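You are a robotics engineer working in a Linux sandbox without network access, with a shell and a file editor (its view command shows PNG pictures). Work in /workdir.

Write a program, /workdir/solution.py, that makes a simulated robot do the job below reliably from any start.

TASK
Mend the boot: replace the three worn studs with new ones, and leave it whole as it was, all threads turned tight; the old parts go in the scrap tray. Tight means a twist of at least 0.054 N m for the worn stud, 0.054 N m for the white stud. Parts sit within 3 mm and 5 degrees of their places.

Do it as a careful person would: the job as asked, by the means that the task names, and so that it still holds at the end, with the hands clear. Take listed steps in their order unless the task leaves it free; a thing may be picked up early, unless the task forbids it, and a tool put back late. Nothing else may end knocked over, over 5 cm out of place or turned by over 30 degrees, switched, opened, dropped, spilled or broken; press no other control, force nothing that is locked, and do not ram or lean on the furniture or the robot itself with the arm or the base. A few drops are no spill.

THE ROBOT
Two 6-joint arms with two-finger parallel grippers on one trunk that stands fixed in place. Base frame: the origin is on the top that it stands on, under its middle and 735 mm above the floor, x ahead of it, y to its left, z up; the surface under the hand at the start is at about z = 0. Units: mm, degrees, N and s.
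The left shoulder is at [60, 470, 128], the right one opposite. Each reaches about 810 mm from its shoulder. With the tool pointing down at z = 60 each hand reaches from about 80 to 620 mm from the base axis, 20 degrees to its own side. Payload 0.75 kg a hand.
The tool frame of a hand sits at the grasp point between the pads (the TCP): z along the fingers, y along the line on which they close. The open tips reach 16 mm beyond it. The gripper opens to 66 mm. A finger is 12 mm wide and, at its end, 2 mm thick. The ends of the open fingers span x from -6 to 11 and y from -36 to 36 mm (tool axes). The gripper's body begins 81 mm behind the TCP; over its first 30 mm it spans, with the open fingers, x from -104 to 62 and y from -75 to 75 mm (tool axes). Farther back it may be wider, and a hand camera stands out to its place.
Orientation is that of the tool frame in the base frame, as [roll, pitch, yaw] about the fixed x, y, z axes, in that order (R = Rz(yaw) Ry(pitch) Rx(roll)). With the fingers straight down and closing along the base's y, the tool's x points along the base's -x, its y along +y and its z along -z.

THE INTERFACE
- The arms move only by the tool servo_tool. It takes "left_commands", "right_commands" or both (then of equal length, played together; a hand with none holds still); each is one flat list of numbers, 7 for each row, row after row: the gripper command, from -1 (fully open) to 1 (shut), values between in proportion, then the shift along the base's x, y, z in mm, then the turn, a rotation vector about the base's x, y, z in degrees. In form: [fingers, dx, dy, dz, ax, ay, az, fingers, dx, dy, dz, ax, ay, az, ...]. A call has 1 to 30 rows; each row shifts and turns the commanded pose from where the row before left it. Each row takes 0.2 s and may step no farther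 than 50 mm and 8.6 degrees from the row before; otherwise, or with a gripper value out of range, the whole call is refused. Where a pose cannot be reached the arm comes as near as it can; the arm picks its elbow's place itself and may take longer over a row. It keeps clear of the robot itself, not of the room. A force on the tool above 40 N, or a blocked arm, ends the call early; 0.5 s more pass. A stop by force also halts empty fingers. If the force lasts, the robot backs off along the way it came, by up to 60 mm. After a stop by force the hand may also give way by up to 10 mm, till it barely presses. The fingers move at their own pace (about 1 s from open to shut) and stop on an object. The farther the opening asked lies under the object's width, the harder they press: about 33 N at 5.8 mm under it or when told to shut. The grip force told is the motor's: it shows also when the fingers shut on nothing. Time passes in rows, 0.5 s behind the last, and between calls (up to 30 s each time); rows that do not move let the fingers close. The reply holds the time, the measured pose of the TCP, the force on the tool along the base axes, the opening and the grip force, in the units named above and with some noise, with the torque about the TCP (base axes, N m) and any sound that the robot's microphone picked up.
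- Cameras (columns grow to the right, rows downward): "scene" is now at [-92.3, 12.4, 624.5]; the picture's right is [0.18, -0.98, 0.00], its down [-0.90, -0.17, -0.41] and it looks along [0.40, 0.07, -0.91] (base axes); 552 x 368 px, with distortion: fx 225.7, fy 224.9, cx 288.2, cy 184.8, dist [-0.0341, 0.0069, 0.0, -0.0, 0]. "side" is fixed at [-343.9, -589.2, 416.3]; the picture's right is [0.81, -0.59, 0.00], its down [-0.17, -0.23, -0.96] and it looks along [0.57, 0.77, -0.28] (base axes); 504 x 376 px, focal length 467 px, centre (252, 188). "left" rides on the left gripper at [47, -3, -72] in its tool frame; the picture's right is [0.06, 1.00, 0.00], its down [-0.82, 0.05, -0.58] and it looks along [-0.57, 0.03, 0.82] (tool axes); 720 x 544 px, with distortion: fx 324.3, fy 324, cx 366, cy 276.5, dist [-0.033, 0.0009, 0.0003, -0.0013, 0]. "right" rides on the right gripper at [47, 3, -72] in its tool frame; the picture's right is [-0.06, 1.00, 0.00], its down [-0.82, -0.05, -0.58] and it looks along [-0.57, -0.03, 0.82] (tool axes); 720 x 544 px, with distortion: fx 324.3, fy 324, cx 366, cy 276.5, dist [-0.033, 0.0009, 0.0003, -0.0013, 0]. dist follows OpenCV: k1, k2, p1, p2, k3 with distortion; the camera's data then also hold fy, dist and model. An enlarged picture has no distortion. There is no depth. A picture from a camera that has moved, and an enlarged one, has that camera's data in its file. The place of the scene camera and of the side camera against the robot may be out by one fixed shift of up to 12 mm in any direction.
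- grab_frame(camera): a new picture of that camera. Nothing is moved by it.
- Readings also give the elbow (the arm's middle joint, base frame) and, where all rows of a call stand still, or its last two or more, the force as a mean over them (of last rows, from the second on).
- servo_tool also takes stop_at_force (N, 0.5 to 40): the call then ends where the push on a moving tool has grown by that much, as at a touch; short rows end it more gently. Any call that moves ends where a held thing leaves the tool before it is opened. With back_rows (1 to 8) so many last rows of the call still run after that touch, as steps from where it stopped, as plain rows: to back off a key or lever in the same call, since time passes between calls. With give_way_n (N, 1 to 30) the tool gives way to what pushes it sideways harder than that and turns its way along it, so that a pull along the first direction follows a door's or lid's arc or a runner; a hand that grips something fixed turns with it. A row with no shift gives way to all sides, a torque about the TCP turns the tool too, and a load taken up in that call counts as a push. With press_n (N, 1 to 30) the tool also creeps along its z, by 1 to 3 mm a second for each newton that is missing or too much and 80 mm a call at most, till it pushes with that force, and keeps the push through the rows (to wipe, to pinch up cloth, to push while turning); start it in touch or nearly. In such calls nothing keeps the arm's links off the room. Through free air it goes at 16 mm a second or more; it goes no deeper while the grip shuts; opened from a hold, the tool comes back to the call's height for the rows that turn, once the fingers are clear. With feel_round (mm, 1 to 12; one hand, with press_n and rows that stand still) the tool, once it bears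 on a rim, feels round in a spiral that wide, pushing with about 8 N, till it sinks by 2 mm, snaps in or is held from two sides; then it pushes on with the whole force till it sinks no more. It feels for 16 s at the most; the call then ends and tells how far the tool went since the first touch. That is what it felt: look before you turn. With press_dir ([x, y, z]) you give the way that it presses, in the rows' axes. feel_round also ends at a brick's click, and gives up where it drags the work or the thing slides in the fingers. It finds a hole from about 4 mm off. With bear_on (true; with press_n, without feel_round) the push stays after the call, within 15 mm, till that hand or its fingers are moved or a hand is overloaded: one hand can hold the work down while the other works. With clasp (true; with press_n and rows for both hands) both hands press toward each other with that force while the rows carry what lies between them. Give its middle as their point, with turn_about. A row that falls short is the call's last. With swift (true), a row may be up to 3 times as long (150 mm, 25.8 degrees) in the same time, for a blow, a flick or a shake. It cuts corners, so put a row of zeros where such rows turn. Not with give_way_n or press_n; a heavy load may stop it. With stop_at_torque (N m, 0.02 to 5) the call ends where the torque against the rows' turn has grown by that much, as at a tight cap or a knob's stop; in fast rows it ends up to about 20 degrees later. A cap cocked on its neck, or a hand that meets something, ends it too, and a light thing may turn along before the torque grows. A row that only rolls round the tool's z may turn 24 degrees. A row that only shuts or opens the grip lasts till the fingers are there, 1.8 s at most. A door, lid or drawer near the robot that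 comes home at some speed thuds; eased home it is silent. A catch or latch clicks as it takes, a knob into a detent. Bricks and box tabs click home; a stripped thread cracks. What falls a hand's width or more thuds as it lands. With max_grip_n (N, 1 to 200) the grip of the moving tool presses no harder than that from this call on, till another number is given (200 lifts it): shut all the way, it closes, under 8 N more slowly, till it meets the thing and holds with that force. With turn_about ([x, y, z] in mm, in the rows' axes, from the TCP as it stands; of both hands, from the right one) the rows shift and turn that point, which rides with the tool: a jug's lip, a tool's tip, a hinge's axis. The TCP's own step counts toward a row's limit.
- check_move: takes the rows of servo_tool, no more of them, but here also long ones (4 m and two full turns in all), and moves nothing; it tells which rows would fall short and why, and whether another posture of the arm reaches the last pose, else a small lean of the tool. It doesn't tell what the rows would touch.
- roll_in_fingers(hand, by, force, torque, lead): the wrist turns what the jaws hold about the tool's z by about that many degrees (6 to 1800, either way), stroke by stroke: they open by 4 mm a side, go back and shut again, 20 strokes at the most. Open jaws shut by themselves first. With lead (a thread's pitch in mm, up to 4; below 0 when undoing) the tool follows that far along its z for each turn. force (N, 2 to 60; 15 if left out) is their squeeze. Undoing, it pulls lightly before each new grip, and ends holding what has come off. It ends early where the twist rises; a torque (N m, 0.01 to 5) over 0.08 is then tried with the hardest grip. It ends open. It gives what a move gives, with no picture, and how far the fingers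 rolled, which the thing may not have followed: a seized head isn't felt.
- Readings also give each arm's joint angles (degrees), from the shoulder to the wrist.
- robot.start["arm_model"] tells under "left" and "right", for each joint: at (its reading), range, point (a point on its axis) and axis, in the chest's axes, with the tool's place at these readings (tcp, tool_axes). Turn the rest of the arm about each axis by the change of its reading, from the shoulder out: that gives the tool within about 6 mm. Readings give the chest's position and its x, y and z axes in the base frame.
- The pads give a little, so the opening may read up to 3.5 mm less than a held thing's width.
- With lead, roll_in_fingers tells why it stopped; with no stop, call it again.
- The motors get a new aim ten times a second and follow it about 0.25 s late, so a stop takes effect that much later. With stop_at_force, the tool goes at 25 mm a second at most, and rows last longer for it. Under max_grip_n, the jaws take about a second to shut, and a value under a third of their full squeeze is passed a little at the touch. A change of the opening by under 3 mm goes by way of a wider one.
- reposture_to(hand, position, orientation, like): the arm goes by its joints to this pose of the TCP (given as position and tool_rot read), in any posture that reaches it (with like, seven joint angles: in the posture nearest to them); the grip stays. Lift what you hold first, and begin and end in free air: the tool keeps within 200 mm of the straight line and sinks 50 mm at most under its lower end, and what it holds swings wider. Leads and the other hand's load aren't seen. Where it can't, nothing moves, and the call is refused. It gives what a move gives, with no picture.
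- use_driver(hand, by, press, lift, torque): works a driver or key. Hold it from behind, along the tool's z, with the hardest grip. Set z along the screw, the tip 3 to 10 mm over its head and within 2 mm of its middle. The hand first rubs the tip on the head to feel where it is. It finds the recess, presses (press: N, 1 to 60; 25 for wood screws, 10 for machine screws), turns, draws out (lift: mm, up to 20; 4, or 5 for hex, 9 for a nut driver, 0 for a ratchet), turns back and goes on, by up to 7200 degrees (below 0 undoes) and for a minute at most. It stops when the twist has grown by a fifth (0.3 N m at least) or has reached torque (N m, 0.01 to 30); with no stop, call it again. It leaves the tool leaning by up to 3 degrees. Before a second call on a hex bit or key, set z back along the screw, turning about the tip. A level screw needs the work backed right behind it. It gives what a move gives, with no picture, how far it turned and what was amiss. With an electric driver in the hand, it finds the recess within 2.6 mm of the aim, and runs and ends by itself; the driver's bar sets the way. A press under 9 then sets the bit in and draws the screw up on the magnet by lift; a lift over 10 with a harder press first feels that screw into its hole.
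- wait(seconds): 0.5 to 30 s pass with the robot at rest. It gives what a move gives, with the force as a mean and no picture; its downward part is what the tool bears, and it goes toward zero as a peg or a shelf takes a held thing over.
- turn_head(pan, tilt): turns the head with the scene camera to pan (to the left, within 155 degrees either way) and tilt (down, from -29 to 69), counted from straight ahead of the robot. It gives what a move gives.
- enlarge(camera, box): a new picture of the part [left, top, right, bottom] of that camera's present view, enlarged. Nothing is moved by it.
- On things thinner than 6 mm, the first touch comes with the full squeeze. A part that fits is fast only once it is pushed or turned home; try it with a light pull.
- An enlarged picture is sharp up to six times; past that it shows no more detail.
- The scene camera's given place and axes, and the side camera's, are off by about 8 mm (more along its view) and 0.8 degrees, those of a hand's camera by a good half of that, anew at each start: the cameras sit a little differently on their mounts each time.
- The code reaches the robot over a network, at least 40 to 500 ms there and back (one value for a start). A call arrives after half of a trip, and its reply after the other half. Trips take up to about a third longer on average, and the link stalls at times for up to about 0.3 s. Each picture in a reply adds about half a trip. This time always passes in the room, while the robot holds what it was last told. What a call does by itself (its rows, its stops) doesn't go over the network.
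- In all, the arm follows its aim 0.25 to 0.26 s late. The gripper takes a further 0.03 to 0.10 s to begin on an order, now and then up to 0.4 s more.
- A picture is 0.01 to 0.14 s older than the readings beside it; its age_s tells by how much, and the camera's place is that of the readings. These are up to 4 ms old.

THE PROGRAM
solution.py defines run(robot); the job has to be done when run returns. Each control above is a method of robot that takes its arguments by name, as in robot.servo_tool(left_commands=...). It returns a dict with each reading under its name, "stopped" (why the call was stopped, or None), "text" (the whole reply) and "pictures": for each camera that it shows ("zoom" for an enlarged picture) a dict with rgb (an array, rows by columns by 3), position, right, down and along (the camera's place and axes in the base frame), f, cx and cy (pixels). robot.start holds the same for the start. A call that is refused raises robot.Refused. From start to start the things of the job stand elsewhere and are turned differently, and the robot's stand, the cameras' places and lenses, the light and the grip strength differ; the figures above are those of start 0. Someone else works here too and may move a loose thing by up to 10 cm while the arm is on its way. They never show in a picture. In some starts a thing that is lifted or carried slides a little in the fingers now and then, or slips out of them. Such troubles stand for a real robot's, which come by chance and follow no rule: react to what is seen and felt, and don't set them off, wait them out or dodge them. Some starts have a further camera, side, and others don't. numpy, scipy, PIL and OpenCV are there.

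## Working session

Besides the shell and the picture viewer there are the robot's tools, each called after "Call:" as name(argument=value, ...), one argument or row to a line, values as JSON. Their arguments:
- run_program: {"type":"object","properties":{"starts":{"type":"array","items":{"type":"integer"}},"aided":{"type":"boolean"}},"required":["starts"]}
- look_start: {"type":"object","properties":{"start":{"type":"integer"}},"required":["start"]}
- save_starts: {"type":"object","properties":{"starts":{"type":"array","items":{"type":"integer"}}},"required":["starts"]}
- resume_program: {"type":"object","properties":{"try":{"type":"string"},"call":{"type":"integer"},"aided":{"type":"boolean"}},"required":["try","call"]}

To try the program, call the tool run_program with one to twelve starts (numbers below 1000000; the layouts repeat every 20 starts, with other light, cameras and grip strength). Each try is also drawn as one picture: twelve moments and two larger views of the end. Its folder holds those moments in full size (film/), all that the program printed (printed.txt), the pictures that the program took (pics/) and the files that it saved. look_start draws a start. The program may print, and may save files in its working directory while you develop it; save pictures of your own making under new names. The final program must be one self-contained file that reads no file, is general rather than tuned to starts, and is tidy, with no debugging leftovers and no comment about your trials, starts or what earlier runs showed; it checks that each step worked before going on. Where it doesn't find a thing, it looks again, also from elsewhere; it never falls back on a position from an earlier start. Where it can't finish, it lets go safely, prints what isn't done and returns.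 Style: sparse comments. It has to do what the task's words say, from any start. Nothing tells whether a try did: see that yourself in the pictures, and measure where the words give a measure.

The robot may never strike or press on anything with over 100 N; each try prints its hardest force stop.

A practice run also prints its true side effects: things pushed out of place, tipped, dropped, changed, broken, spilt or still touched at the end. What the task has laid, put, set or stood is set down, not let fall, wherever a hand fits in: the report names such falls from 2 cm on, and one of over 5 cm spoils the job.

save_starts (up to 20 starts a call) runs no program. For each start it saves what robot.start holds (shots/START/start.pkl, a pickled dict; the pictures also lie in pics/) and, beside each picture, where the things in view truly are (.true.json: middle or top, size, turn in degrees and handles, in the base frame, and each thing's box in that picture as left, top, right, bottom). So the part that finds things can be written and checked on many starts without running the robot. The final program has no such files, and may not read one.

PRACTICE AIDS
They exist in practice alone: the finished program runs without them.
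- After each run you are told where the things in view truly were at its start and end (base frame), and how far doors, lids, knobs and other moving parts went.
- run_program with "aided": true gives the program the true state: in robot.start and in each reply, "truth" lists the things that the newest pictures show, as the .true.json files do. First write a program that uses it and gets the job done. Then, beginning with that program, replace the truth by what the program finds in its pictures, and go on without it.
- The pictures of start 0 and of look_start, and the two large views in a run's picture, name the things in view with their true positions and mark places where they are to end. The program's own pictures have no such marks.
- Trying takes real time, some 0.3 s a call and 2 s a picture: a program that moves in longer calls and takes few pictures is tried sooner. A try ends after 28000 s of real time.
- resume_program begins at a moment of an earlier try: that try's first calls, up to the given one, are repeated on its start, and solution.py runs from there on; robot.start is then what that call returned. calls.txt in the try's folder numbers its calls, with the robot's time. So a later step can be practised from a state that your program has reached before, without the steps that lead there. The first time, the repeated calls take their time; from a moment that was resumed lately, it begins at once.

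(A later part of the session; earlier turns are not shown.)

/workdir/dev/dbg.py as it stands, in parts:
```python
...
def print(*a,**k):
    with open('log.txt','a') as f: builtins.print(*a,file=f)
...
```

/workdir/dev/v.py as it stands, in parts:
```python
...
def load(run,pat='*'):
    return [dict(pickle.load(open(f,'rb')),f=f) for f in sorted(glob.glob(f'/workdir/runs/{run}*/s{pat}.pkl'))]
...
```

Call:
run_program(
  starts=[900,903,904,905,906,908,913,914,917,929,936,947],
  aided=false,
)

```text
start 900: the program ran to its end; ended at 904 s after 570 calls; force stops 0; side effects: none; picture: runs/054_start900/film.png
truly, at the start (base frame, mm): white stud middle [147.0, -161.0, 31.0], turned -90.0 degrees; white stud middle [186.0, -48.0, 140.0], turned -90.0 degrees; white stud middle [128.0, 10.0, 140.0], turned -90.0 degrees; white stud middle [147.0, -208.0, 31.0], turned -90.0 degrees; white stud middle [147.0, -255.0, 31.0], turned -90.0 degrees; white stud middle [178.0, 140.0, 140.0], turned -90.0 degrees; worn stud middle [134.0, -48.0, 137.0], turned -90.0 degrees; worn stud middle [186.0, 10.0, 137.0], turned -90.0 degrees; worn stud middle [135.0, 140.0, 137.0], turned -90.0 degrees; scrap tray top [157.0, 287.0, 12.0], turned -87.0 degrees; stud leaflet middle [419.0, -55.0, 133.0], turned -99.0 degrees; boot stand middle [157.0, 42.0, 71.0], turned -90.0 degrees; stud block middle [147.0, -208.0, 16.0], turned -90.0 degrees; red work board middle [157.0, 42.0, 4.0], turned -90.0 degrees; scrap tray middle [157.0, 287.0, 19.0], turned -87.0 degrees
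truly, at the end (base frame, mm): white stud middle [185.0, 10.0, 140.0], turned -122.0 degrees; white stud middle [185.0, -48.0, 140.0], turned -90.0 degrees; white stud middle [127.0, 10.0, 140.0], turned -90.0 degrees; white stud middle [133.0, -48.0, 140.0], turned 78.0 degrees; white stud middle [135.0, 140.0, 140.0], turned 156.0 degrees; white stud middle [178.0, 140.0, 140.0], turned -90.0 degrees; worn stud middle [170.0, 271.0, 21.0], turned 165.0 degrees; worn stud middle [168.0, 302.0, 20.0], turned 100.0 degrees; worn stud middle [149.0, 291.0, 20.0], turned 117.0 degrees; scrap tray top [157.0, 287.0, 12.0], turned -87.0 degrees; scrap tray middle [157.0, 287.0, 19.0], turned -87.0 degrees; stud block middle [147.0, -208.0, 16.0], turned -90.0 degrees; stud leaflet middle [419.0, -55.0, 133.0], turned -99.0 degrees
Done: three new studs are tight, the worn ones lie in the tray.

start 903: the program ran to its end; ended at 890 s after 560 calls; force stops 0; side effects: none; picture: runs/054_start903/film.png
truly, at the start (base frame, mm): white stud middle [197.0, -161.0, 31.0], turned -90.0 degrees; white stud middle [236.0, -48.0, 140.0], turned -90.0 degrees; white stud middle [178.0, 10.0, 140.0], turned -90.0 degrees; white stud middle [197.0, -208.0, 31.0], turned -90.0 degrees; white stud middle [197.0, -255.0, 31.0], turned -90.0 degrees; white stud middle [228.0, 140.0, 140.0], turned -90.0 degrees; worn stud middle [184.0, -48.0, 137.0], turned -90.0 degrees; worn stud middle [236.0, 10.0, 137.0], turned -90.0 degrees; worn stud middle [185.0, 140.0, 137.0], turned -90.0 degrees; scrap tray top [207.0, 287.0, 12.0], turned -87.0 degrees; boot stand middle [207.0, 42.0, 71.0], turned -90.0 degrees; stud block middle [197.0, -208.0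, 16.0], turned -90.0 degrees; stud leaflet middle [470.0, 39.0, 133.0], turned -97.0 degrees; red work board middle [207.0, 42.0, 4.0], turned -90.0 degrees; scrap tray middle [207.0, 287.0, 19.0], turned -87.0 degrees
truly, at the end (base frame, mm): white stud middle [235.0, 10.0, 140.0], turned -115.0 degrees; white stud middle [235.0, -48.0, 140.0], turned -90.0 degrees; white stud middle [177.0, 10.0, 140.0], turned -90.0 degrees; white stud middle [183.0, -48.0, 140.0], turned 69.0 degrees; white stud middle [185.0, 140.0, 140.0], turned 168.0 degrees; white stud middle [228.0, 140.0, 140.0], turned -90.0 degrees; worn stud middle [217.0, 280.0, 21.0], turned 104.0 degrees; worn stud middle [197.0, 311.0, 20.0], turned 102.0 degrees; worn stud middle [193.0, 280.0, 21.0], turned 113.0 degrees; scrap tray top [207.0, 287.0, 12.0], turned -87.0 degrees; scrap tray middle [207.0, 287.0, 19.0], turned -87.0 degrees; stud block middle [197.0, -208.0, 16.0], turned -90.0 degrees; boot stand middle [207.0, 42.0, 71.0], turned -90.0 degrees
Done: three new studs are tight, the worn ones lie in the tray.

start 904: the program ran to its end; ended at 957 s after 581 calls; force stops 0; side effects: none; picture: runs/054_start904/film.png
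truly, at the start (base frame, mm): white stud middle [197.0, -161.0, 31.0], turned -90.0 degrees; white stud middle [236.0, -48.0, 140.0], turned -90.0 degrees; white stud middle [178.0, 10.0, 140.0], turned -90.0 degrees; white stud middle [197.0, -208.0, 31.0], turned -90.0 degrees; white stud middle [197.0, -255.0, 31.0], turned -90.0 degrees; white stud middle [228.0, 140.0, 140.0], turned -90.0 degrees; worn stud middle [184.0, -48.0, 137.0], turned -90.0 degrees; worn stud middle [236.0, 10.0, 137.0], turned -90.0 degrees; worn stud middle [185.0, 140.0, 137.0], turned -90.0 degrees; scrap tray top [207.0, 287.0, 12.0], turned -87.0 degrees; boot stand middle [207.0, 42.0, 71.0], turned -90.0 degrees; red work board middle [207.0, 42.0, 4.0], turned -90.0 degrees; stud block middle [197.0, -208.0, 16.0], turned -90.0 degrees; stud leaflet middle [501.0, 75.0, 133.0], turned -100.0 degrees; scrap tray middle [207.0, 287.0, 19.0], turned -87.0 degrees
truly, at the end (base frame, mm): white stud middle [235.0, 10.0, 140.0], turned -119.0 degrees; white stud middle [235.0, -48.0, 140.0], turned -90.0 degrees; white stud middle [177.0, 10.0, 140.0], turned -90.0 degrees; white stud middle [183.0, -48.0, 140.0], turned 170.0 degrees; white stud middle [185.0, 140.0, 140.0], turned 165.0 degrees; white stud middle [228.0, 140.0, 140.0], turned -90.0 degrees; worn stud middle [218.0, 276.0, 21.0], turned 101.0 degrees; worn stud middle [196.0, 304.0, 21.0], turned 101.0 degrees; worn stud middle [194.0, 269.0, 21.0], turned 20.0 degrees; scrap tray top [207.0, 287.0, 12.0], turned -87.0 degrees; scrap tray middle [207.0, 287.0, 19.0], turned -87.0 degrees; stud block middle [197.0, -208.0, 16.0], turned -90.0 degrees; boot stand middle [206.0, 42.0, 71.0], turned -90.0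 degrees; stud leaflet middle [501.0, 75.0, 133.0], turned -100.0 degrees
Done: three new studs are tight, the worn ones lie in the tray.

start 905: the program ran to its end; ended at 917 s after 558 calls; force stops 0; side effects: none; picture: runs/054_start905/film.png
truly, at the start (base frame, mm): white stud middle [197.0, -161.0, 31.0], turned -90.0 degrees; white stud middle [236.0, -48.0, 140.0], turned -90.0 degrees; white stud middle [178.0, 10.0, 140.0], turned -90.0 degrees; white stud middle [197.0, -208.0, 31.0], turned -90.0 degrees; white stud middle [197.0, -255.0, 31.0], turned -90.0 degrees; white stud middle [228.0, 140.0, 140.0], turned -90.0 degrees; worn stud middle [184.0, -48.0, 137.0], turned -90.0 degrees; worn stud middle [236.0, 10.0, 137.0], turned -90.0 degrees; worn stud middle [185.0, 140.0, 137.0], turned -90.0 degrees; scrap tray top [207.0, 287.0, 12.0], turned -87.0 degrees; boot stand middle [207.0, 42.0, 71.0], turned -90.0 degrees; red work board middle [207.0, 42.0, 4.0], turned -90.0 degrees; stud leaflet middle [484.0, -8.0, 133.0], turned -73.0 degrees; stud block middle [197.0, -208.0, 16.0], turned -90.0 degrees; scrap tray middle [207.0, 287.0, 19.0], turned -87.0 degrees
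truly, at the end (base frame, mm): white stud middle [236.0, 11.0, 140.0], turned -118.0 degrees; white stud middle [235.0, -47.0, 140.0], turned -90.0 degrees; white stud middle [178.0, 11.0, 140.0], turned -90.0 degrees; white stud middle [183.0, -47.0, 140.0], turned 126.0 degrees; white stud middle [185.0, 141.0, 140.0], turned 163.0 degrees; white stud middle [228.0, 141.0, 140.0], turned -90.0 degrees; worn stud middle [191.0, 271.0, 20.0], turned 114.0 degrees; worn stud middle [195.0, 308.0, 21.0], turned 99.0 degrees; worn stud middle [212.0, 295.0, 21.0], turned 99.0 degrees; scrap tray top [207.0, 287.0, 12.0], turned -87.0 degrees; scrap tray middle [207.0, 287.0, 19.0], turned -87.0 degrees; stud block middle [197.0, -208.0, 16.0], turned -90.0 degrees; boot stand middle [207.0, 43.0, 71.0], turned -90.0 degrees
Done: three new studs are tight, the worn ones lie in the tray.

start 906: the program ran to its end; ended at 970 s after 554 calls; force stops 0; side effects: none; picture: runs/054_start906/film.png
truly, at the start (base frame, mm): white stud middle [197.0, -161.0, 31.0], turned -90.0 degrees; white stud middle [236.0, -48.0, 140.0], turned -90.0 degrees; white stud middle [178.0, 10.0, 140.0], turned -90.0 degrees; white stud middle [197.0, -208.0, 31.0], turned -90.0 degrees; white stud middle [197.0, -255.0, 31.0], turned -90.0 degrees; white stud middle [228.0, 140.0, 140.0], turned -90.0 degrees; worn stud middle [184.0, -48.0, 137.0], turned -90.0 degrees; worn stud middle [236.0, 10.0, 137.0], turned -90.0 degrees; worn stud middle [185.0, 140.0, 137.0], turned -90.0 degrees; scrap tray top [207.0, 287.0, 12.0], turned -87.0 degrees; boot stand middle [207.0, 42.0, 71.0], turned -90.0 degrees; stud leaflet middle [467.0, -65.0, 133.0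], turned -98.0 degrees; stud block middle [197.0, -208.0, 16.0], turned -90.0 degrees; red work board middle [207.0, 42.0, 4.0], turned -90.0 degrees; scrap tray middle [207.0, 287.0, 19.0], turned -87.0 degrees
truly, at the end (base frame, mm): white stud middle [235.0, 9.0, 140.0], turned -114.0 degrees; white stud middle [235.0, -49.0, 140.0], turned -90.0 degrees; white stud middle [177.0, 9.0, 140.0], turned -90.0 degrees; white stud middle [183.0, -49.0, 140.0], turned 70.0 degrees; white stud middle [185.0, 139.0, 140.0], turned 160.0 degrees; white stud middle [228.0, 139.0, 140.0], turned -90.0 degrees; worn stud middle [200.0, 275.0, 21.0], turned 107.0 degrees; worn stud middle [197.0, 305.0, 21.0], turned 94.0 degrees; worn stud middle [217.0, 294.0, 21.0], turned 97.0 degrees; scrap tray top [207.0, 287.0, 12.0], turned -87.0 degrees; scrap tray middle [207.0, 287.0, 19.0], turned -87.0 degrees; stud block middle [197.0, -208.0, 16.0], turned -90.0 degrees; boot stand middle [206.0, 41.0, 71.0], turned -90.0 degrees; stud leaflet middle [467.0, -65.0, 133.0], turned -98.0 degrees
Done: three new studs are tight, the worn ones lie in the tray.

start 908: the program ran to its end; ended at 1050 s after 591 calls; force stops 0; side effects: none; picture: runs/054_start908/film.png
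truly, at the start (base frame, mm): white stud middle [197.0, -161.0, 31.0], turned -90.0 degrees; white stud middle [236.0, -48.0, 140.0], turned -90.0 degrees; white stud middle [178.0, 10.0, 140.0], turned -90.0 degrees; white stud middle [197.0, -208.0, 31.0], turned -90.0 degrees; white stud middle [197.0, -255.0, 31.0], turned -90.0 degrees; white stud middle [228.0, 140.0, 140.0], turned -90.0 degrees; worn stud middle [184.0, -48.0, 137.0], turned -90.0 degrees; worn stud middle [236.0, 10.0, 137.0], turned -90.0 degrees; worn stud middle [185.0, 140.0, 137.0], turned -90.0 degrees; scrap tray top [207.0, 287.0, 12.0], turned -87.0 degrees; boot stand middle [207.0, 42.0, 71.0], turned -90.0 degrees; stud leaflet middle [467.0, 107.0, 133.0], turned -86.0 degrees; stud block middle [197.0, -208.0, 16.0], turned -90.0 degrees; red work board middle [207.0, 42.0, 4.0], turned -90.0 degrees; scrap tray middle [207.0, 287.0, 19.0], turned -87.0 degrees
truly, at the end (base frame, mm): white stud middle [235.0, 10.0, 140.0], turned -114.0 degrees; white stud middle [235.0, -48.0, 140.0], turned -90.0 degrees; white stud middle [177.0, 11.0, 140.0], turned -90.0 degrees; white stud middle [183.0, -47.0, 140.0], turned 68.0 degrees; white stud middle [185.0, 141.0, 140.0], turned 161.0 degrees; white stud middle [228.0, 140.0, 140.0], turned -90.0 degrees; worn stud middle [207.0, 272.0, 21.0], turned 110.0 degrees; worn stud middle [197.0, 311.0, 21.0], turned 100.0 degrees; worn stud middle [216.0, 296.0, 21.0], turned 101.0 degrees; scrap tray top [207.0, 287.0, 12.0], turned -87.0 degrees; scrap tray middle [207.0, 287.0, 19.0], turned -87.0 degrees; stud block middle [197.0, -208.0, 16.0], turned -90.0 degrees; stud leaflet middle [467.0, 107.0, 133.0], turned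 -86.0 degrees; boot stand middle [207.0, 42.0, 71.0], turned -90.0 degrees
Done: three new studs are tight, the worn ones lie in the tray.

start 913: the program ran to its end; ended at 893 s after 551 calls; force stops 0; side effects: none; picture: runs/054_start913/film.png
truly, at the start (base frame, mm): white stud middle [147.0, -161.0, 31.0], turned -90.0 degrees; white stud middle [186.0, -48.0, 140.0], turned -90.0 degrees; white stud middle [128.0, 10.0, 140.0], turned -90.0 degrees; white stud middle [147.0, -208.0, 31.0], turned -90.0 degrees; white stud middle [147.0, -255.0, 31.0], turned -90.0 degrees; white stud middle [178.0, 140.0, 140.0], turned -90.0 degrees; worn stud middle [134.0, -48.0, 137.0], turned -90.0 degrees; worn stud middle [186.0, 10.0, 137.0], turned -90.0 degrees; worn stud middle [135.0, 140.0, 137.0], turned -90.0 degrees; scrap tray top [157.0, 287.0, 12.0], turned -87.0 degrees; boot stand middle [157.0, 42.0, 71.0], turned -90.0 degrees; stud leaflet middle [489.0, 11.0, 133.0], turned -91.0 degrees; stud block middle [147.0, -208.0, 16.0], turned -90.0 degrees; red work board middle [157.0, 42.0, 4.0], turned -90.0 degrees; scrap tray middle [157.0, 287.0, 19.0], turned -87.0 degrees
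truly, at the end (base frame, mm): white stud middle [186.0, 10.0, 140.0], turned -114.0 degrees; white stud middle [186.0, -48.0, 140.0], turned -90.0 degrees; white stud middle [128.0, 10.0, 140.0], turned -90.0 degrees; white stud middle [134.0, -48.0, 140.0], turned 73.0 degrees; white stud middle [135.0, 140.0, 140.0], turned 148.0 degrees; white stud middle [178.0, 140.0, 140.0], turned -90.0 degrees; worn stud middle [152.0, 272.0, 21.0], turned 109.0 degrees; worn stud middle [150.0, 302.0, 20.0], turned 104.0 degrees; worn stud middle [175.0, 288.0, 21.0], turned 105.0 degrees; scrap tray top [157.0, 286.0, 12.0], turned -87.0 degrees; scrap tray middle [157.0, 286.0, 19.0], turned -87.0 degrees; stud block middle [147.0, -208.0, 16.0], turned -90.0 degrees
Done: three new studs are tight, the worn ones lie in the tray.

start 914: the program ran to its end; ended at 1027 s after 557 calls; force stops 0; side effects: none; picture: runs/054_start914/film.png
truly, at the start (base frame, mm): white stud middle [197.0, -161.0, 31.0], turned -90.0 degrees; white stud middle [236.0, -48.0, 140.0], turned -90.0 degrees; white stud middle [178.0, 10.0, 140.0], turned -90.0 degrees; white stud middle [197.0, -208.0, 31.0], turned -90.0 degrees; white stud middle [197.0, -255.0, 31.0], turned -90.0 degrees; white stud middle [228.0, 140.0, 140.0], turned -90.0 degrees; worn stud middle [184.0, -48.0, 137.0], turned -90.0 degrees; worn stud middle [236.0, 10.0, 137.0], turned -90.0 degrees; worn stud middle [185.0, 140.0, 137.0], turned -90.0 degrees; scrap tray top [207.0, 287.0, 12.0], turned -87.0 degrees; boot stand middle [207.0, 42.0, 71.0], turned -90.0 degrees; stud leaflet middle [489.0, 152.0, 133.0], turned -106.0 degrees; red work board middle [207.0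, 42.0, 4.0], turned -90.0 degrees; stud block middle [197.0, -208.0, 16.0], turned -90.0 degrees; scrap tray middle [207.0, 287.0, 19.0], turned -87.0 degrees
truly, at the end (base frame, mm): white stud middle [235.0, 9.0, 140.0], turned -124.0 degrees; white stud middle [235.0, -49.0, 140.0], turned -90.0 degrees; white stud middle [177.0, 10.0, 140.0], turned -90.0 degrees; white stud middle [183.0, -48.0, 140.0], turned 180.0 degrees; white stud middle [185.0, 140.0, 140.0], turned 167.0 degrees; white stud middle [228.0, 139.0, 140.0], turned -90.0 degrees; worn stud middle [215.0, 276.0, 21.0], turned 103.0 degrees; worn stud middle [195.0, 310.0, 20.0], turned 99.0 degrees; worn stud middle [194.0, 276.0, 21.0], turned 115.0 degrees; scrap tray top [207.0, 287.0, 12.0], turned -87.0 degrees; scrap tray middle [207.0, 287.0, 19.0], turned -87.0 degrees; stud block middle [197.0, -207.0, 16.0], turned -90.0 degrees; stud leaflet middle [489.0, 152.0, 133.0], turned -106.0 degrees; boot stand middle [207.0, 42.0, 71.0], turned -90.0 degrees
Done: three new studs are tight, the worn ones lie in the tray.

start 917: the program ran to its end; ended at 1051 s after 564 calls; force stops 0; side effects: none; picture: runs/054_start917/film.png
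truly, at the start (base frame, mm): white stud middle [197.0, -161.0, 31.0], turned -90.0 degrees; white stud middle [236.0, -48.0, 140.0], turned -90.0 degrees; white stud middle [178.0, 10.0, 140.0], turned -90.0 degrees; white stud middle [197.0, -208.0, 31.0], turned -90.0 degrees; white stud middle [197.0, -255.0, 31.0], turned -90.0 degrees; white stud middle [228.0, 140.0, 140.0], turned -90.0 degrees; worn stud middle [184.0, -48.0, 137.0], turned -90.0 degrees; worn stud middle [236.0, 10.0, 137.0], turned -90.0 degrees; worn stud middle [185.0, 140.0, 137.0], turned -90.0 degrees; scrap tray top [207.0, 287.0, 12.0], turned -87.0 degrees; boot stand middle [207.0, 42.0, 71.0], turned -90.0 degrees; stud leaflet middle [466.0, -10.0, 133.0], turned -101.0 degrees; stud block middle [197.0, -208.0, 16.0], turned -90.0 degrees; red work board middle [207.0, 42.0, 4.0], turned -90.0 degrees; scrap tray middle [207.0, 287.0, 19.0], turned -87.0 degrees
truly, at the end (base frame, mm): white stud middle [235.0, 10.0, 140.0], turned -120.0 degrees; white stud middle [235.0, -48.0, 140.0], turned -90.0 degrees; white stud middle [177.0, 10.0, 140.0], turned -90.0 degrees; white stud middle [183.0, -48.0, 140.0], turned -175.0 degrees; white stud middle [185.0, 140.0, 140.0], turned 160.0 degrees; white stud middle [228.0, 140.0, 140.0], turned -90.0 degrees; worn stud middle [223.0, 282.0, 21.0], turned 94.0 degrees; worn stud middle [201.0, 304.0, 21.0], turned 96.0 degrees; worn stud middle [200.0, 269.0, 21.0], turned 107.0 degrees; scrap tray top [208.0, 287.0, 12.0], turned -87.0 degrees; scrap tray middle [208.0, 287.0, 19.0], turned -87.0 degrees; stud block middle [197.0, -208.0, 16.0], turned -90.0 degrees; boot stand middle [207.0, 42.0, 71.0], turned -90.0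 degrees
Done: three new studs are tight, the worn ones lie in the tray.

start 929: the program ran to its end; ended at 1119 s after 626 calls; force stops 0; side effects: none; picture: runs/054_start929/film.png
truly, at the start (base frame, mm): white stud middle [297.0, -161.0, 31.0], turned -90.0 degrees; white stud middle [336.0, -48.0, 140.0], turned -90.0 degrees; white stud middle [278.0, 10.0, 140.0], turned -90.0 degrees; white stud middle [297.0, -208.0, 31.0], turned -90.0 degrees; white stud middle [297.0, -255.0, 31.0], turned -90.0 degrees; white stud middle [328.0, 140.0, 140.0], turned -90.0 degrees; worn stud middle [284.0, -48.0, 137.0], turned -90.0 degrees; worn stud middle [336.0, 10.0, 137.0], turned -90.0 degrees; worn stud middle [285.0, 140.0, 137.0], turned -90.0 degrees; scrap tray top [307.0, 287.0, 12.0], turned -87.0 degrees; boot stand middle [307.0, 42.0, 71.0], turned -90.0 degrees; stud block middle [297.0, -208.0, 16.0], turned -90.0 degrees; red work board middle [307.0, 42.0, 4.0], turned -90.0 degrees; scrap tray middle [307.0, 287.0, 19.0], turned -87.0 degrees; stud leaflet middle [587.0, 139.0, 133.0], turned -101.0 degrees
truly, at the end (base frame, mm): white stud middle [335.0, 11.0, 140.0], turned -169.0 degrees; white stud middle [335.0, -47.0, 140.0], turned -90.0 degrees; white stud middle [277.0, 11.0, 140.0], turned -90.0 degrees; white stud middle [283.0, -47.0, 140.0], turned 174.0 degrees; white stud middle [285.0, 141.0, 140.0], turned -123.0 degrees; white stud middle [328.0, 141.0, 140.0], turned -90.0 degrees; worn stud middle [324.0, 275.0, 20.0], turned 154.0 degrees; worn stud middle [300.0, 308.0, 20.0], turned 105.0 degrees; worn stud middle [321.0, 302.0, 21.0], turned 114.0 degrees; scrap tray top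 [307.0, 287.0, 12.0], turned -87.0 degrees; scrap tray middle [307.0, 287.0, 19.0], turned -87.0 degrees; stud block middle [297.0, -208.0, 16.0], turned -90.0 degrees; boot stand middle [306.0, 43.0, 71.0], turned -90.0 degrees
Done: three new studs are tight, the worn ones lie in the tray.

start 936: the program ran to its end; ended at 1168 s after 636 calls; force stops 1, the hardest at 40 N; side effects: none; picture: runs/054_start936/film.png
truly, at the start (base frame, mm): white stud middle [297.0, -211.0, 31.0], turned -90.0 degrees; white stud middle [336.0, -98.0, 140.0], turned -90.0 degrees; white stud middle [278.0, -40.0, 140.0], turned -90.0 degrees; white stud middle [297.0, -258.0, 31.0], turned -90.0 degrees; white stud middle [297.0, -305.0, 31.0], turned -90.0 degrees; white stud middle [328.0, 90.0, 140.0], turned -90.0 degrees; worn stud middle [284.0, -98.0, 137.0], turned -90.0 degrees; worn stud middle [336.0, -40.0, 137.0], turned -90.0 degrees; worn stud middle [285.0, 90.0, 137.0], turned -90.0 degrees; scrap tray top [307.0, 237.0, 12.0], turned -87.0 degrees; boot stand middle [307.0, -8.0, 71.0], turned -90.0 degrees; stud block middle [297.0, -258.0, 16.0], turned -90.0 degrees; red work board middle [307.0, -8.0, 4.0], turned -90.0 degrees; scrap tray middle [307.0, 237.0, 19.0], turned -87.0 degrees; stud leaflet middle [572.0, 79.0, 133.0], turned -91.0 degrees
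truly, at the end (base frame, mm): white stud middle [333.0, -40.0, 140.0], turned -123.0 degrees; white stud middle [333.0, -98.0, 140.0], turned -90.0 degrees; white stud middle [276.0, -39.0, 140.0], turned -90.0 degrees; white stud middle [283.0, 91.0, 140.0], turned 101.0 degrees; white stud middle [281.0, -97.0, 140.0], turned 119.0 degrees; white stud middle [326.0, 90.0, 140.0], turned -90.0 degrees; worn stud middle [321.0, 228.0, 20.0], turned 163.0 degrees; worn stud middle [304.0, 259.0, 20.0], turned 165.0 degrees; worn stud middle [325.0, 250.0, 20.0], turned 96.0 degrees; scrap tray top [307.0, 237.0, 12.0], turned -87.0 degrees; stud block middle [298.0, -258.0, 16.0], turned -90.0 degrees; scrap tray middle [307.0, 237.0, 19.0], turned -87.0 degrees
Trouble: the right arm was stopped in row 4 (right hand): the force on the tool passed its limit at 40 N (the readings are from after the stop); the commanded pose is now the measured one
Done: three new studs are tight, the worn ones lie in the tray.

start 947: the program ran to its end; ended at 1110 s after 605 calls; force stops 0; side effects: none; picture: runs/054_start947/film.png
truly, at the start (base frame, mm): white stud middle [247.0, -161.0, 31.0], turned -90.0 degrees; white stud middle [286.0, -48.0, 140.0], turned -90.0 degrees; white stud middle [228.0, 10.0, 140.0], turned -90.0 degrees; white stud middle [247.0, -208.0, 31.0], turned -90.0 degrees; white stud middle [247.0, -255.0, 31.0], turned -90.0 degrees; white stud middle [278.0, 140.0, 140.0], turned -90.0 degrees; worn stud middle [234.0, -48.0, 137.0], turned -90.0 degrees; worn stud middle [286.0, 10.0, 137.0], turned -90.0 degrees; worn stud middle [235.0, 140.0, 137.0], turned -90.0 degrees; scrap tray top [384.0, 110.0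, 9.0], turned -76.0 degrees; boot stand middle [257.0, 42.0, 71.0], turned -90.0 degrees; stud block middle [247.0, -208.0, 16.0], turned -90.0 degrees; red work board middle [257.0, 42.0, 4.0], turned -90.0 degrees; scrap tray middle [385.0, 110.0, 16.0], turned -76.0 degrees; stud leaflet middle [567.0, 112.0, 133.0], turned -93.0 degrees
truly, at the end (base frame, mm): white stud middle [285.0, 10.0, 140.0], turned -121.0 degrees; white stud middle [285.0, -48.0, 140.0], turned -90.0 degrees; white stud middle [227.0, 10.0, 140.0], turned -90.0 degrees; white stud middle [233.0, -48.0, 140.0], turned -179.0 degrees; white stud middle [235.0, 140.0, 140.0], turned 169.0 degrees; white stud middle [278.0, 140.0, 140.0], turned -90.0 degrees; worn stud middle [407.0, 94.0, 15.0], turned -168.0 degrees; worn stud middle [396.0, 144.0, 16.0], turned 136.0 degrees; worn stud middle [406.0, 115.0, 15.0], turned 142.0 degrees; scrap tray top [384.0, 110.0, 9.0], turned -76.0 degrees; stud block middle [247.0, -208.0, 16.0], turned -90.0 degrees; scrap tray middle [385.0, 110.0, 16.0], turned -76.0 degrees; boot stand middle [256.0, 42.0, 71.0], turned -90.0 degrees
Done: three new studs are tight, the worn ones lie in the tray.
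```

```bash
cd /workdir; cmp solution.py dev/sol_v4.py && echo same; cat runs/054_start936/printed.txt; awk '{printf "%s:%s:%s ", $1,$2,substr($4,1,4)} END {print ""}' runs/054_start936/calls.txt | tr ' ' '\n' | grep -n "repo\|turn" | cut -d: -f2- | tr '\n' ' '; echo; ls runs/054_start936/pics/*.png | xargs -n1 basename | tr '\n' ' '
```

```text
same
Trouble: the right arm was stopped in row 4 (right hand): the force on the tool passed its limit at 40 N (the readings are from after the stop); the commanded pose is now the measured one
Done: three new studs are tight, the worn ones lie in the tray.
1:0.9:repo 5:7.9:repo 11:17.6:turn 28:61.3:repo 73:149.0:repo 116:224.6:repo 132:254.2:repo 176:340.1:repo 223:422.6:repo 237:447.8:repo 289:548.8:repo 307:583.8:repo 322:609.5:repo 340:639.0:repo 341:640.0:repo 349:655.9:repo 378:709.5:repo 447:834.8:repo 459:855.8:repo 545:1004.7:repo 557:1026.0:repo 
000_left.png 000_right.png 000_scene.png 000_side.png 005_left.png 011_right.png 014_scene.png 018_right.png 022_right.png 026_left.png 029_left.png 037_right.png 041_right.png 044_right.png 053_right.png 061_right.png 069_right.png 078_right.png 094_left.png 097_left.png 101_left.png 110_left.png 119_left.png 130_left.png 141_left.png 156_left.png 163_right.png 165_right.png 167_right.png 176_right.png 185_right.png 192_right.png 198_right.png 212_left.png 215_left.png 218_left.png 227_left.png 239_left.png 251_left.png 259_left.png 272_left.png 278_left.png 280_left.png 282_left.png 292_left.png 298_left.png 304_left.png 314_left.png 321_left.png 330_left.png 342_left.png 347_right.png 353_right.png 355_right.png 357_right.png 368_right.png 374_right.png 383_right.png 393_right.png 397_right.png 400_right.png 403_right.png 427_left.png 430_left.png 432_left.png 439_left.png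 446_left.png 453_left.png 459_left.png 465_left.png 494_right.png 499_right.png 501_right.png 504_right.png 512_right.png 514_right.png 516_right.png 526_right.png 534_right.png 542_right.png 548_right.png 556_right.png 582_right.png 596_right.png 601_right.png 603_right.png 605_right.png 613_right.png 615_right.png 617_right.png 629_right.png 636_right.png 644_right.png 651_right.png 658_right.png 682_right.png 693_right.png 
```

View /workdir/runs/054_start936/film.png

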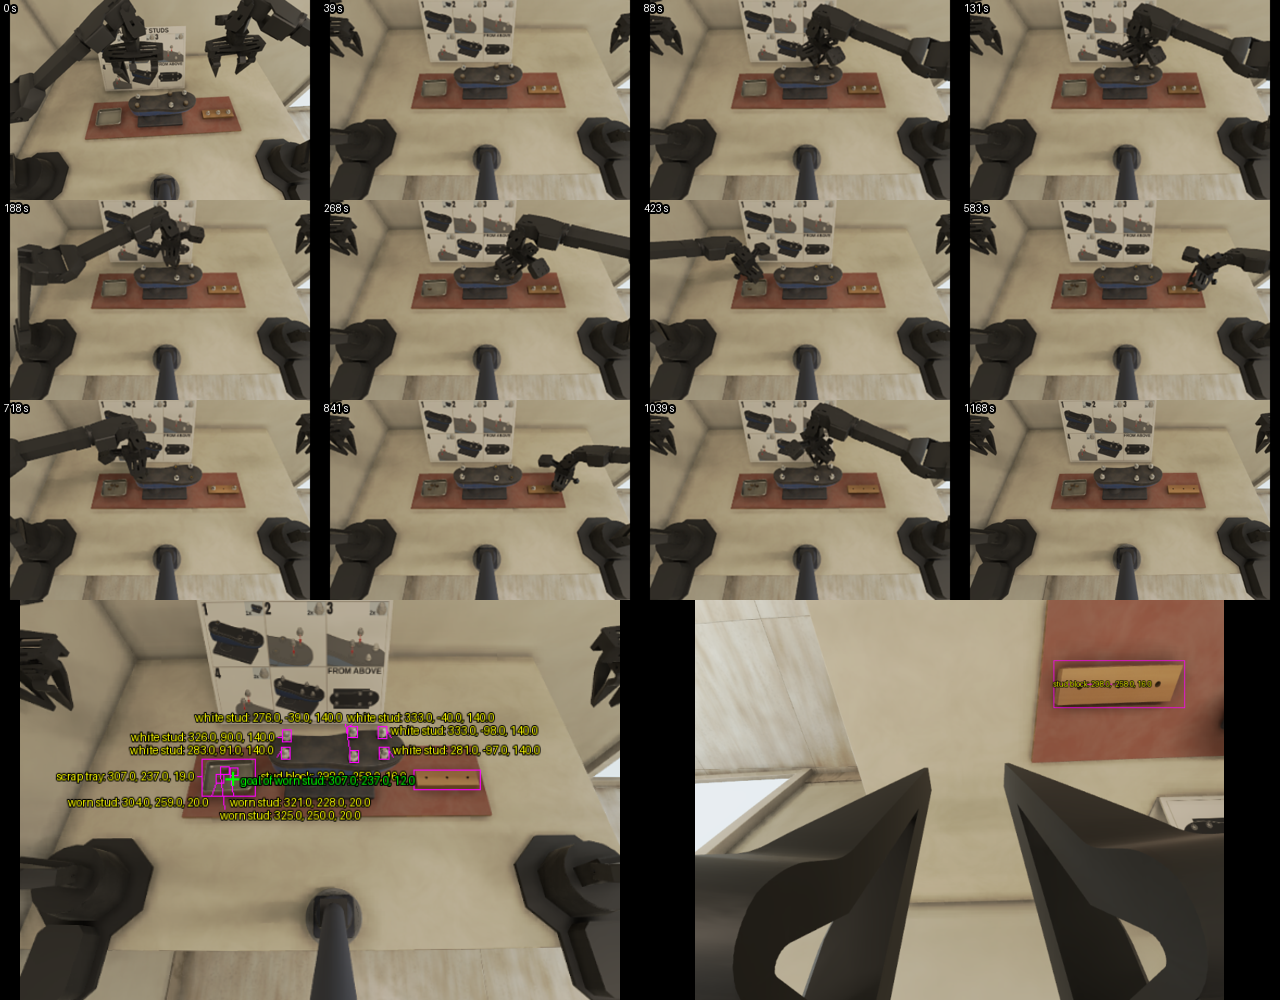

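```bash
cd /workdir; sed -n 318,356p runs/054_start936/calls.txt | tr '\n' ';'; echo; python3 -c "
import cv2,numpy as np,json
p='runs/054_start936/pics/'
ns=['368','374','383','393','397','400']
ims=[]
for n in ns:
    im=cv2.imread(p+n+'_right.png'); print(n,json.load(open(p+n+'_right.json'))['position'])
    im=cv2.resize(im[90:370,190:560],None,fx=1.3,fy=1.3); cv2.putText(im,n,(5,25),0,.8,(0,255,255),2); ims.append(im)
cv2.imwrite('dev/look936.png',np.vstack([np.hstack(ims[:3]),np.hstack(ims[3:])]))
"
```

```text
318 600.7 s servo_tool;319 603.3 s servo_tool;320 606.9 s servo_tool;321 608.5 s servo_tool;322 609.5 s reposture_to;323 609.8 s grab_frame;324 613.4 s servo_tool;325 615.0 s servo_tool;326 616.7 s servo_tool;327 618.3 s servo_tool;328 618.6 s grab_frame;329 621.2 s servo_tool;330 622.8 s servo_tool;331 624.4 s servo_tool;332 626.1 s servo_tool;333 627.9 s servo_tool;334 629.7 s servo_tool;335 631.5 s servo_tool;336 633.1 s servo_tool;337 633.4 s grab_frame;338 635.9 s servo_tool;339 637.9 s servo_tool;340 639.0 s reposture_to;341 640.0 s reposture_to;342 641.4 s servo_tool;343 642.8 s servo_tool;344 644.5 s servo_tool;345 647.7 s servo_tool;346 648.0 s grab_frame;347 653.2 s servo_tool;348 654.9 s servo_tool;349 655.9 s reposture_to;350 656.2 s grab_frame;351 660.2 s servo_tool;352 661.8 s servo_tool;353 662.1 s grab_frame;354 664.9 s servo_tool;355 666.5 s servo_tool;356 666.8 s grab_frame;
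368 [296.6, 15.3, 246.5]
374 [296.9, 18.4, 229.0]
383 [300.0, 18.9, 219.6]
393 [276.4, -49.0, 327.2]
397 [294.2, 12.5, 255.5]
400 [294.4, 16.7, 233.7]
```

View /workdir/dev/look936.png

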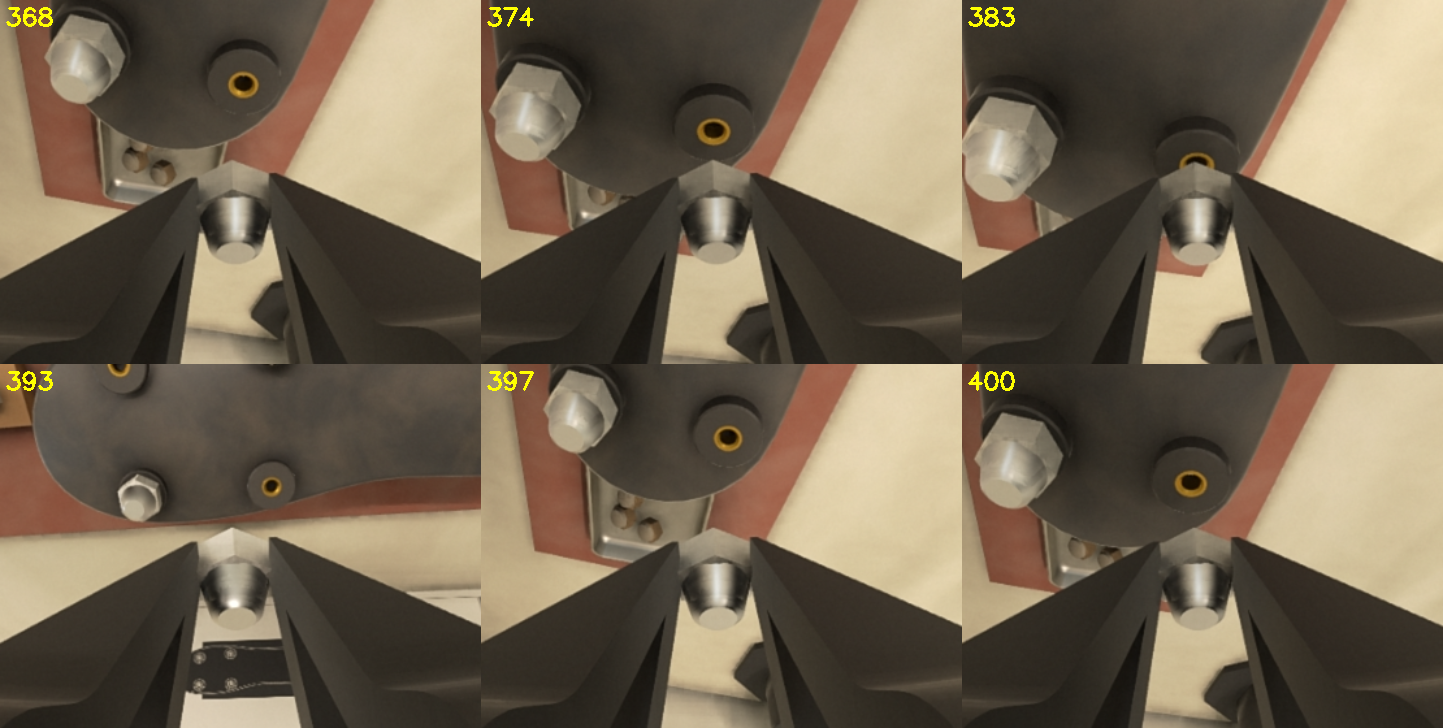

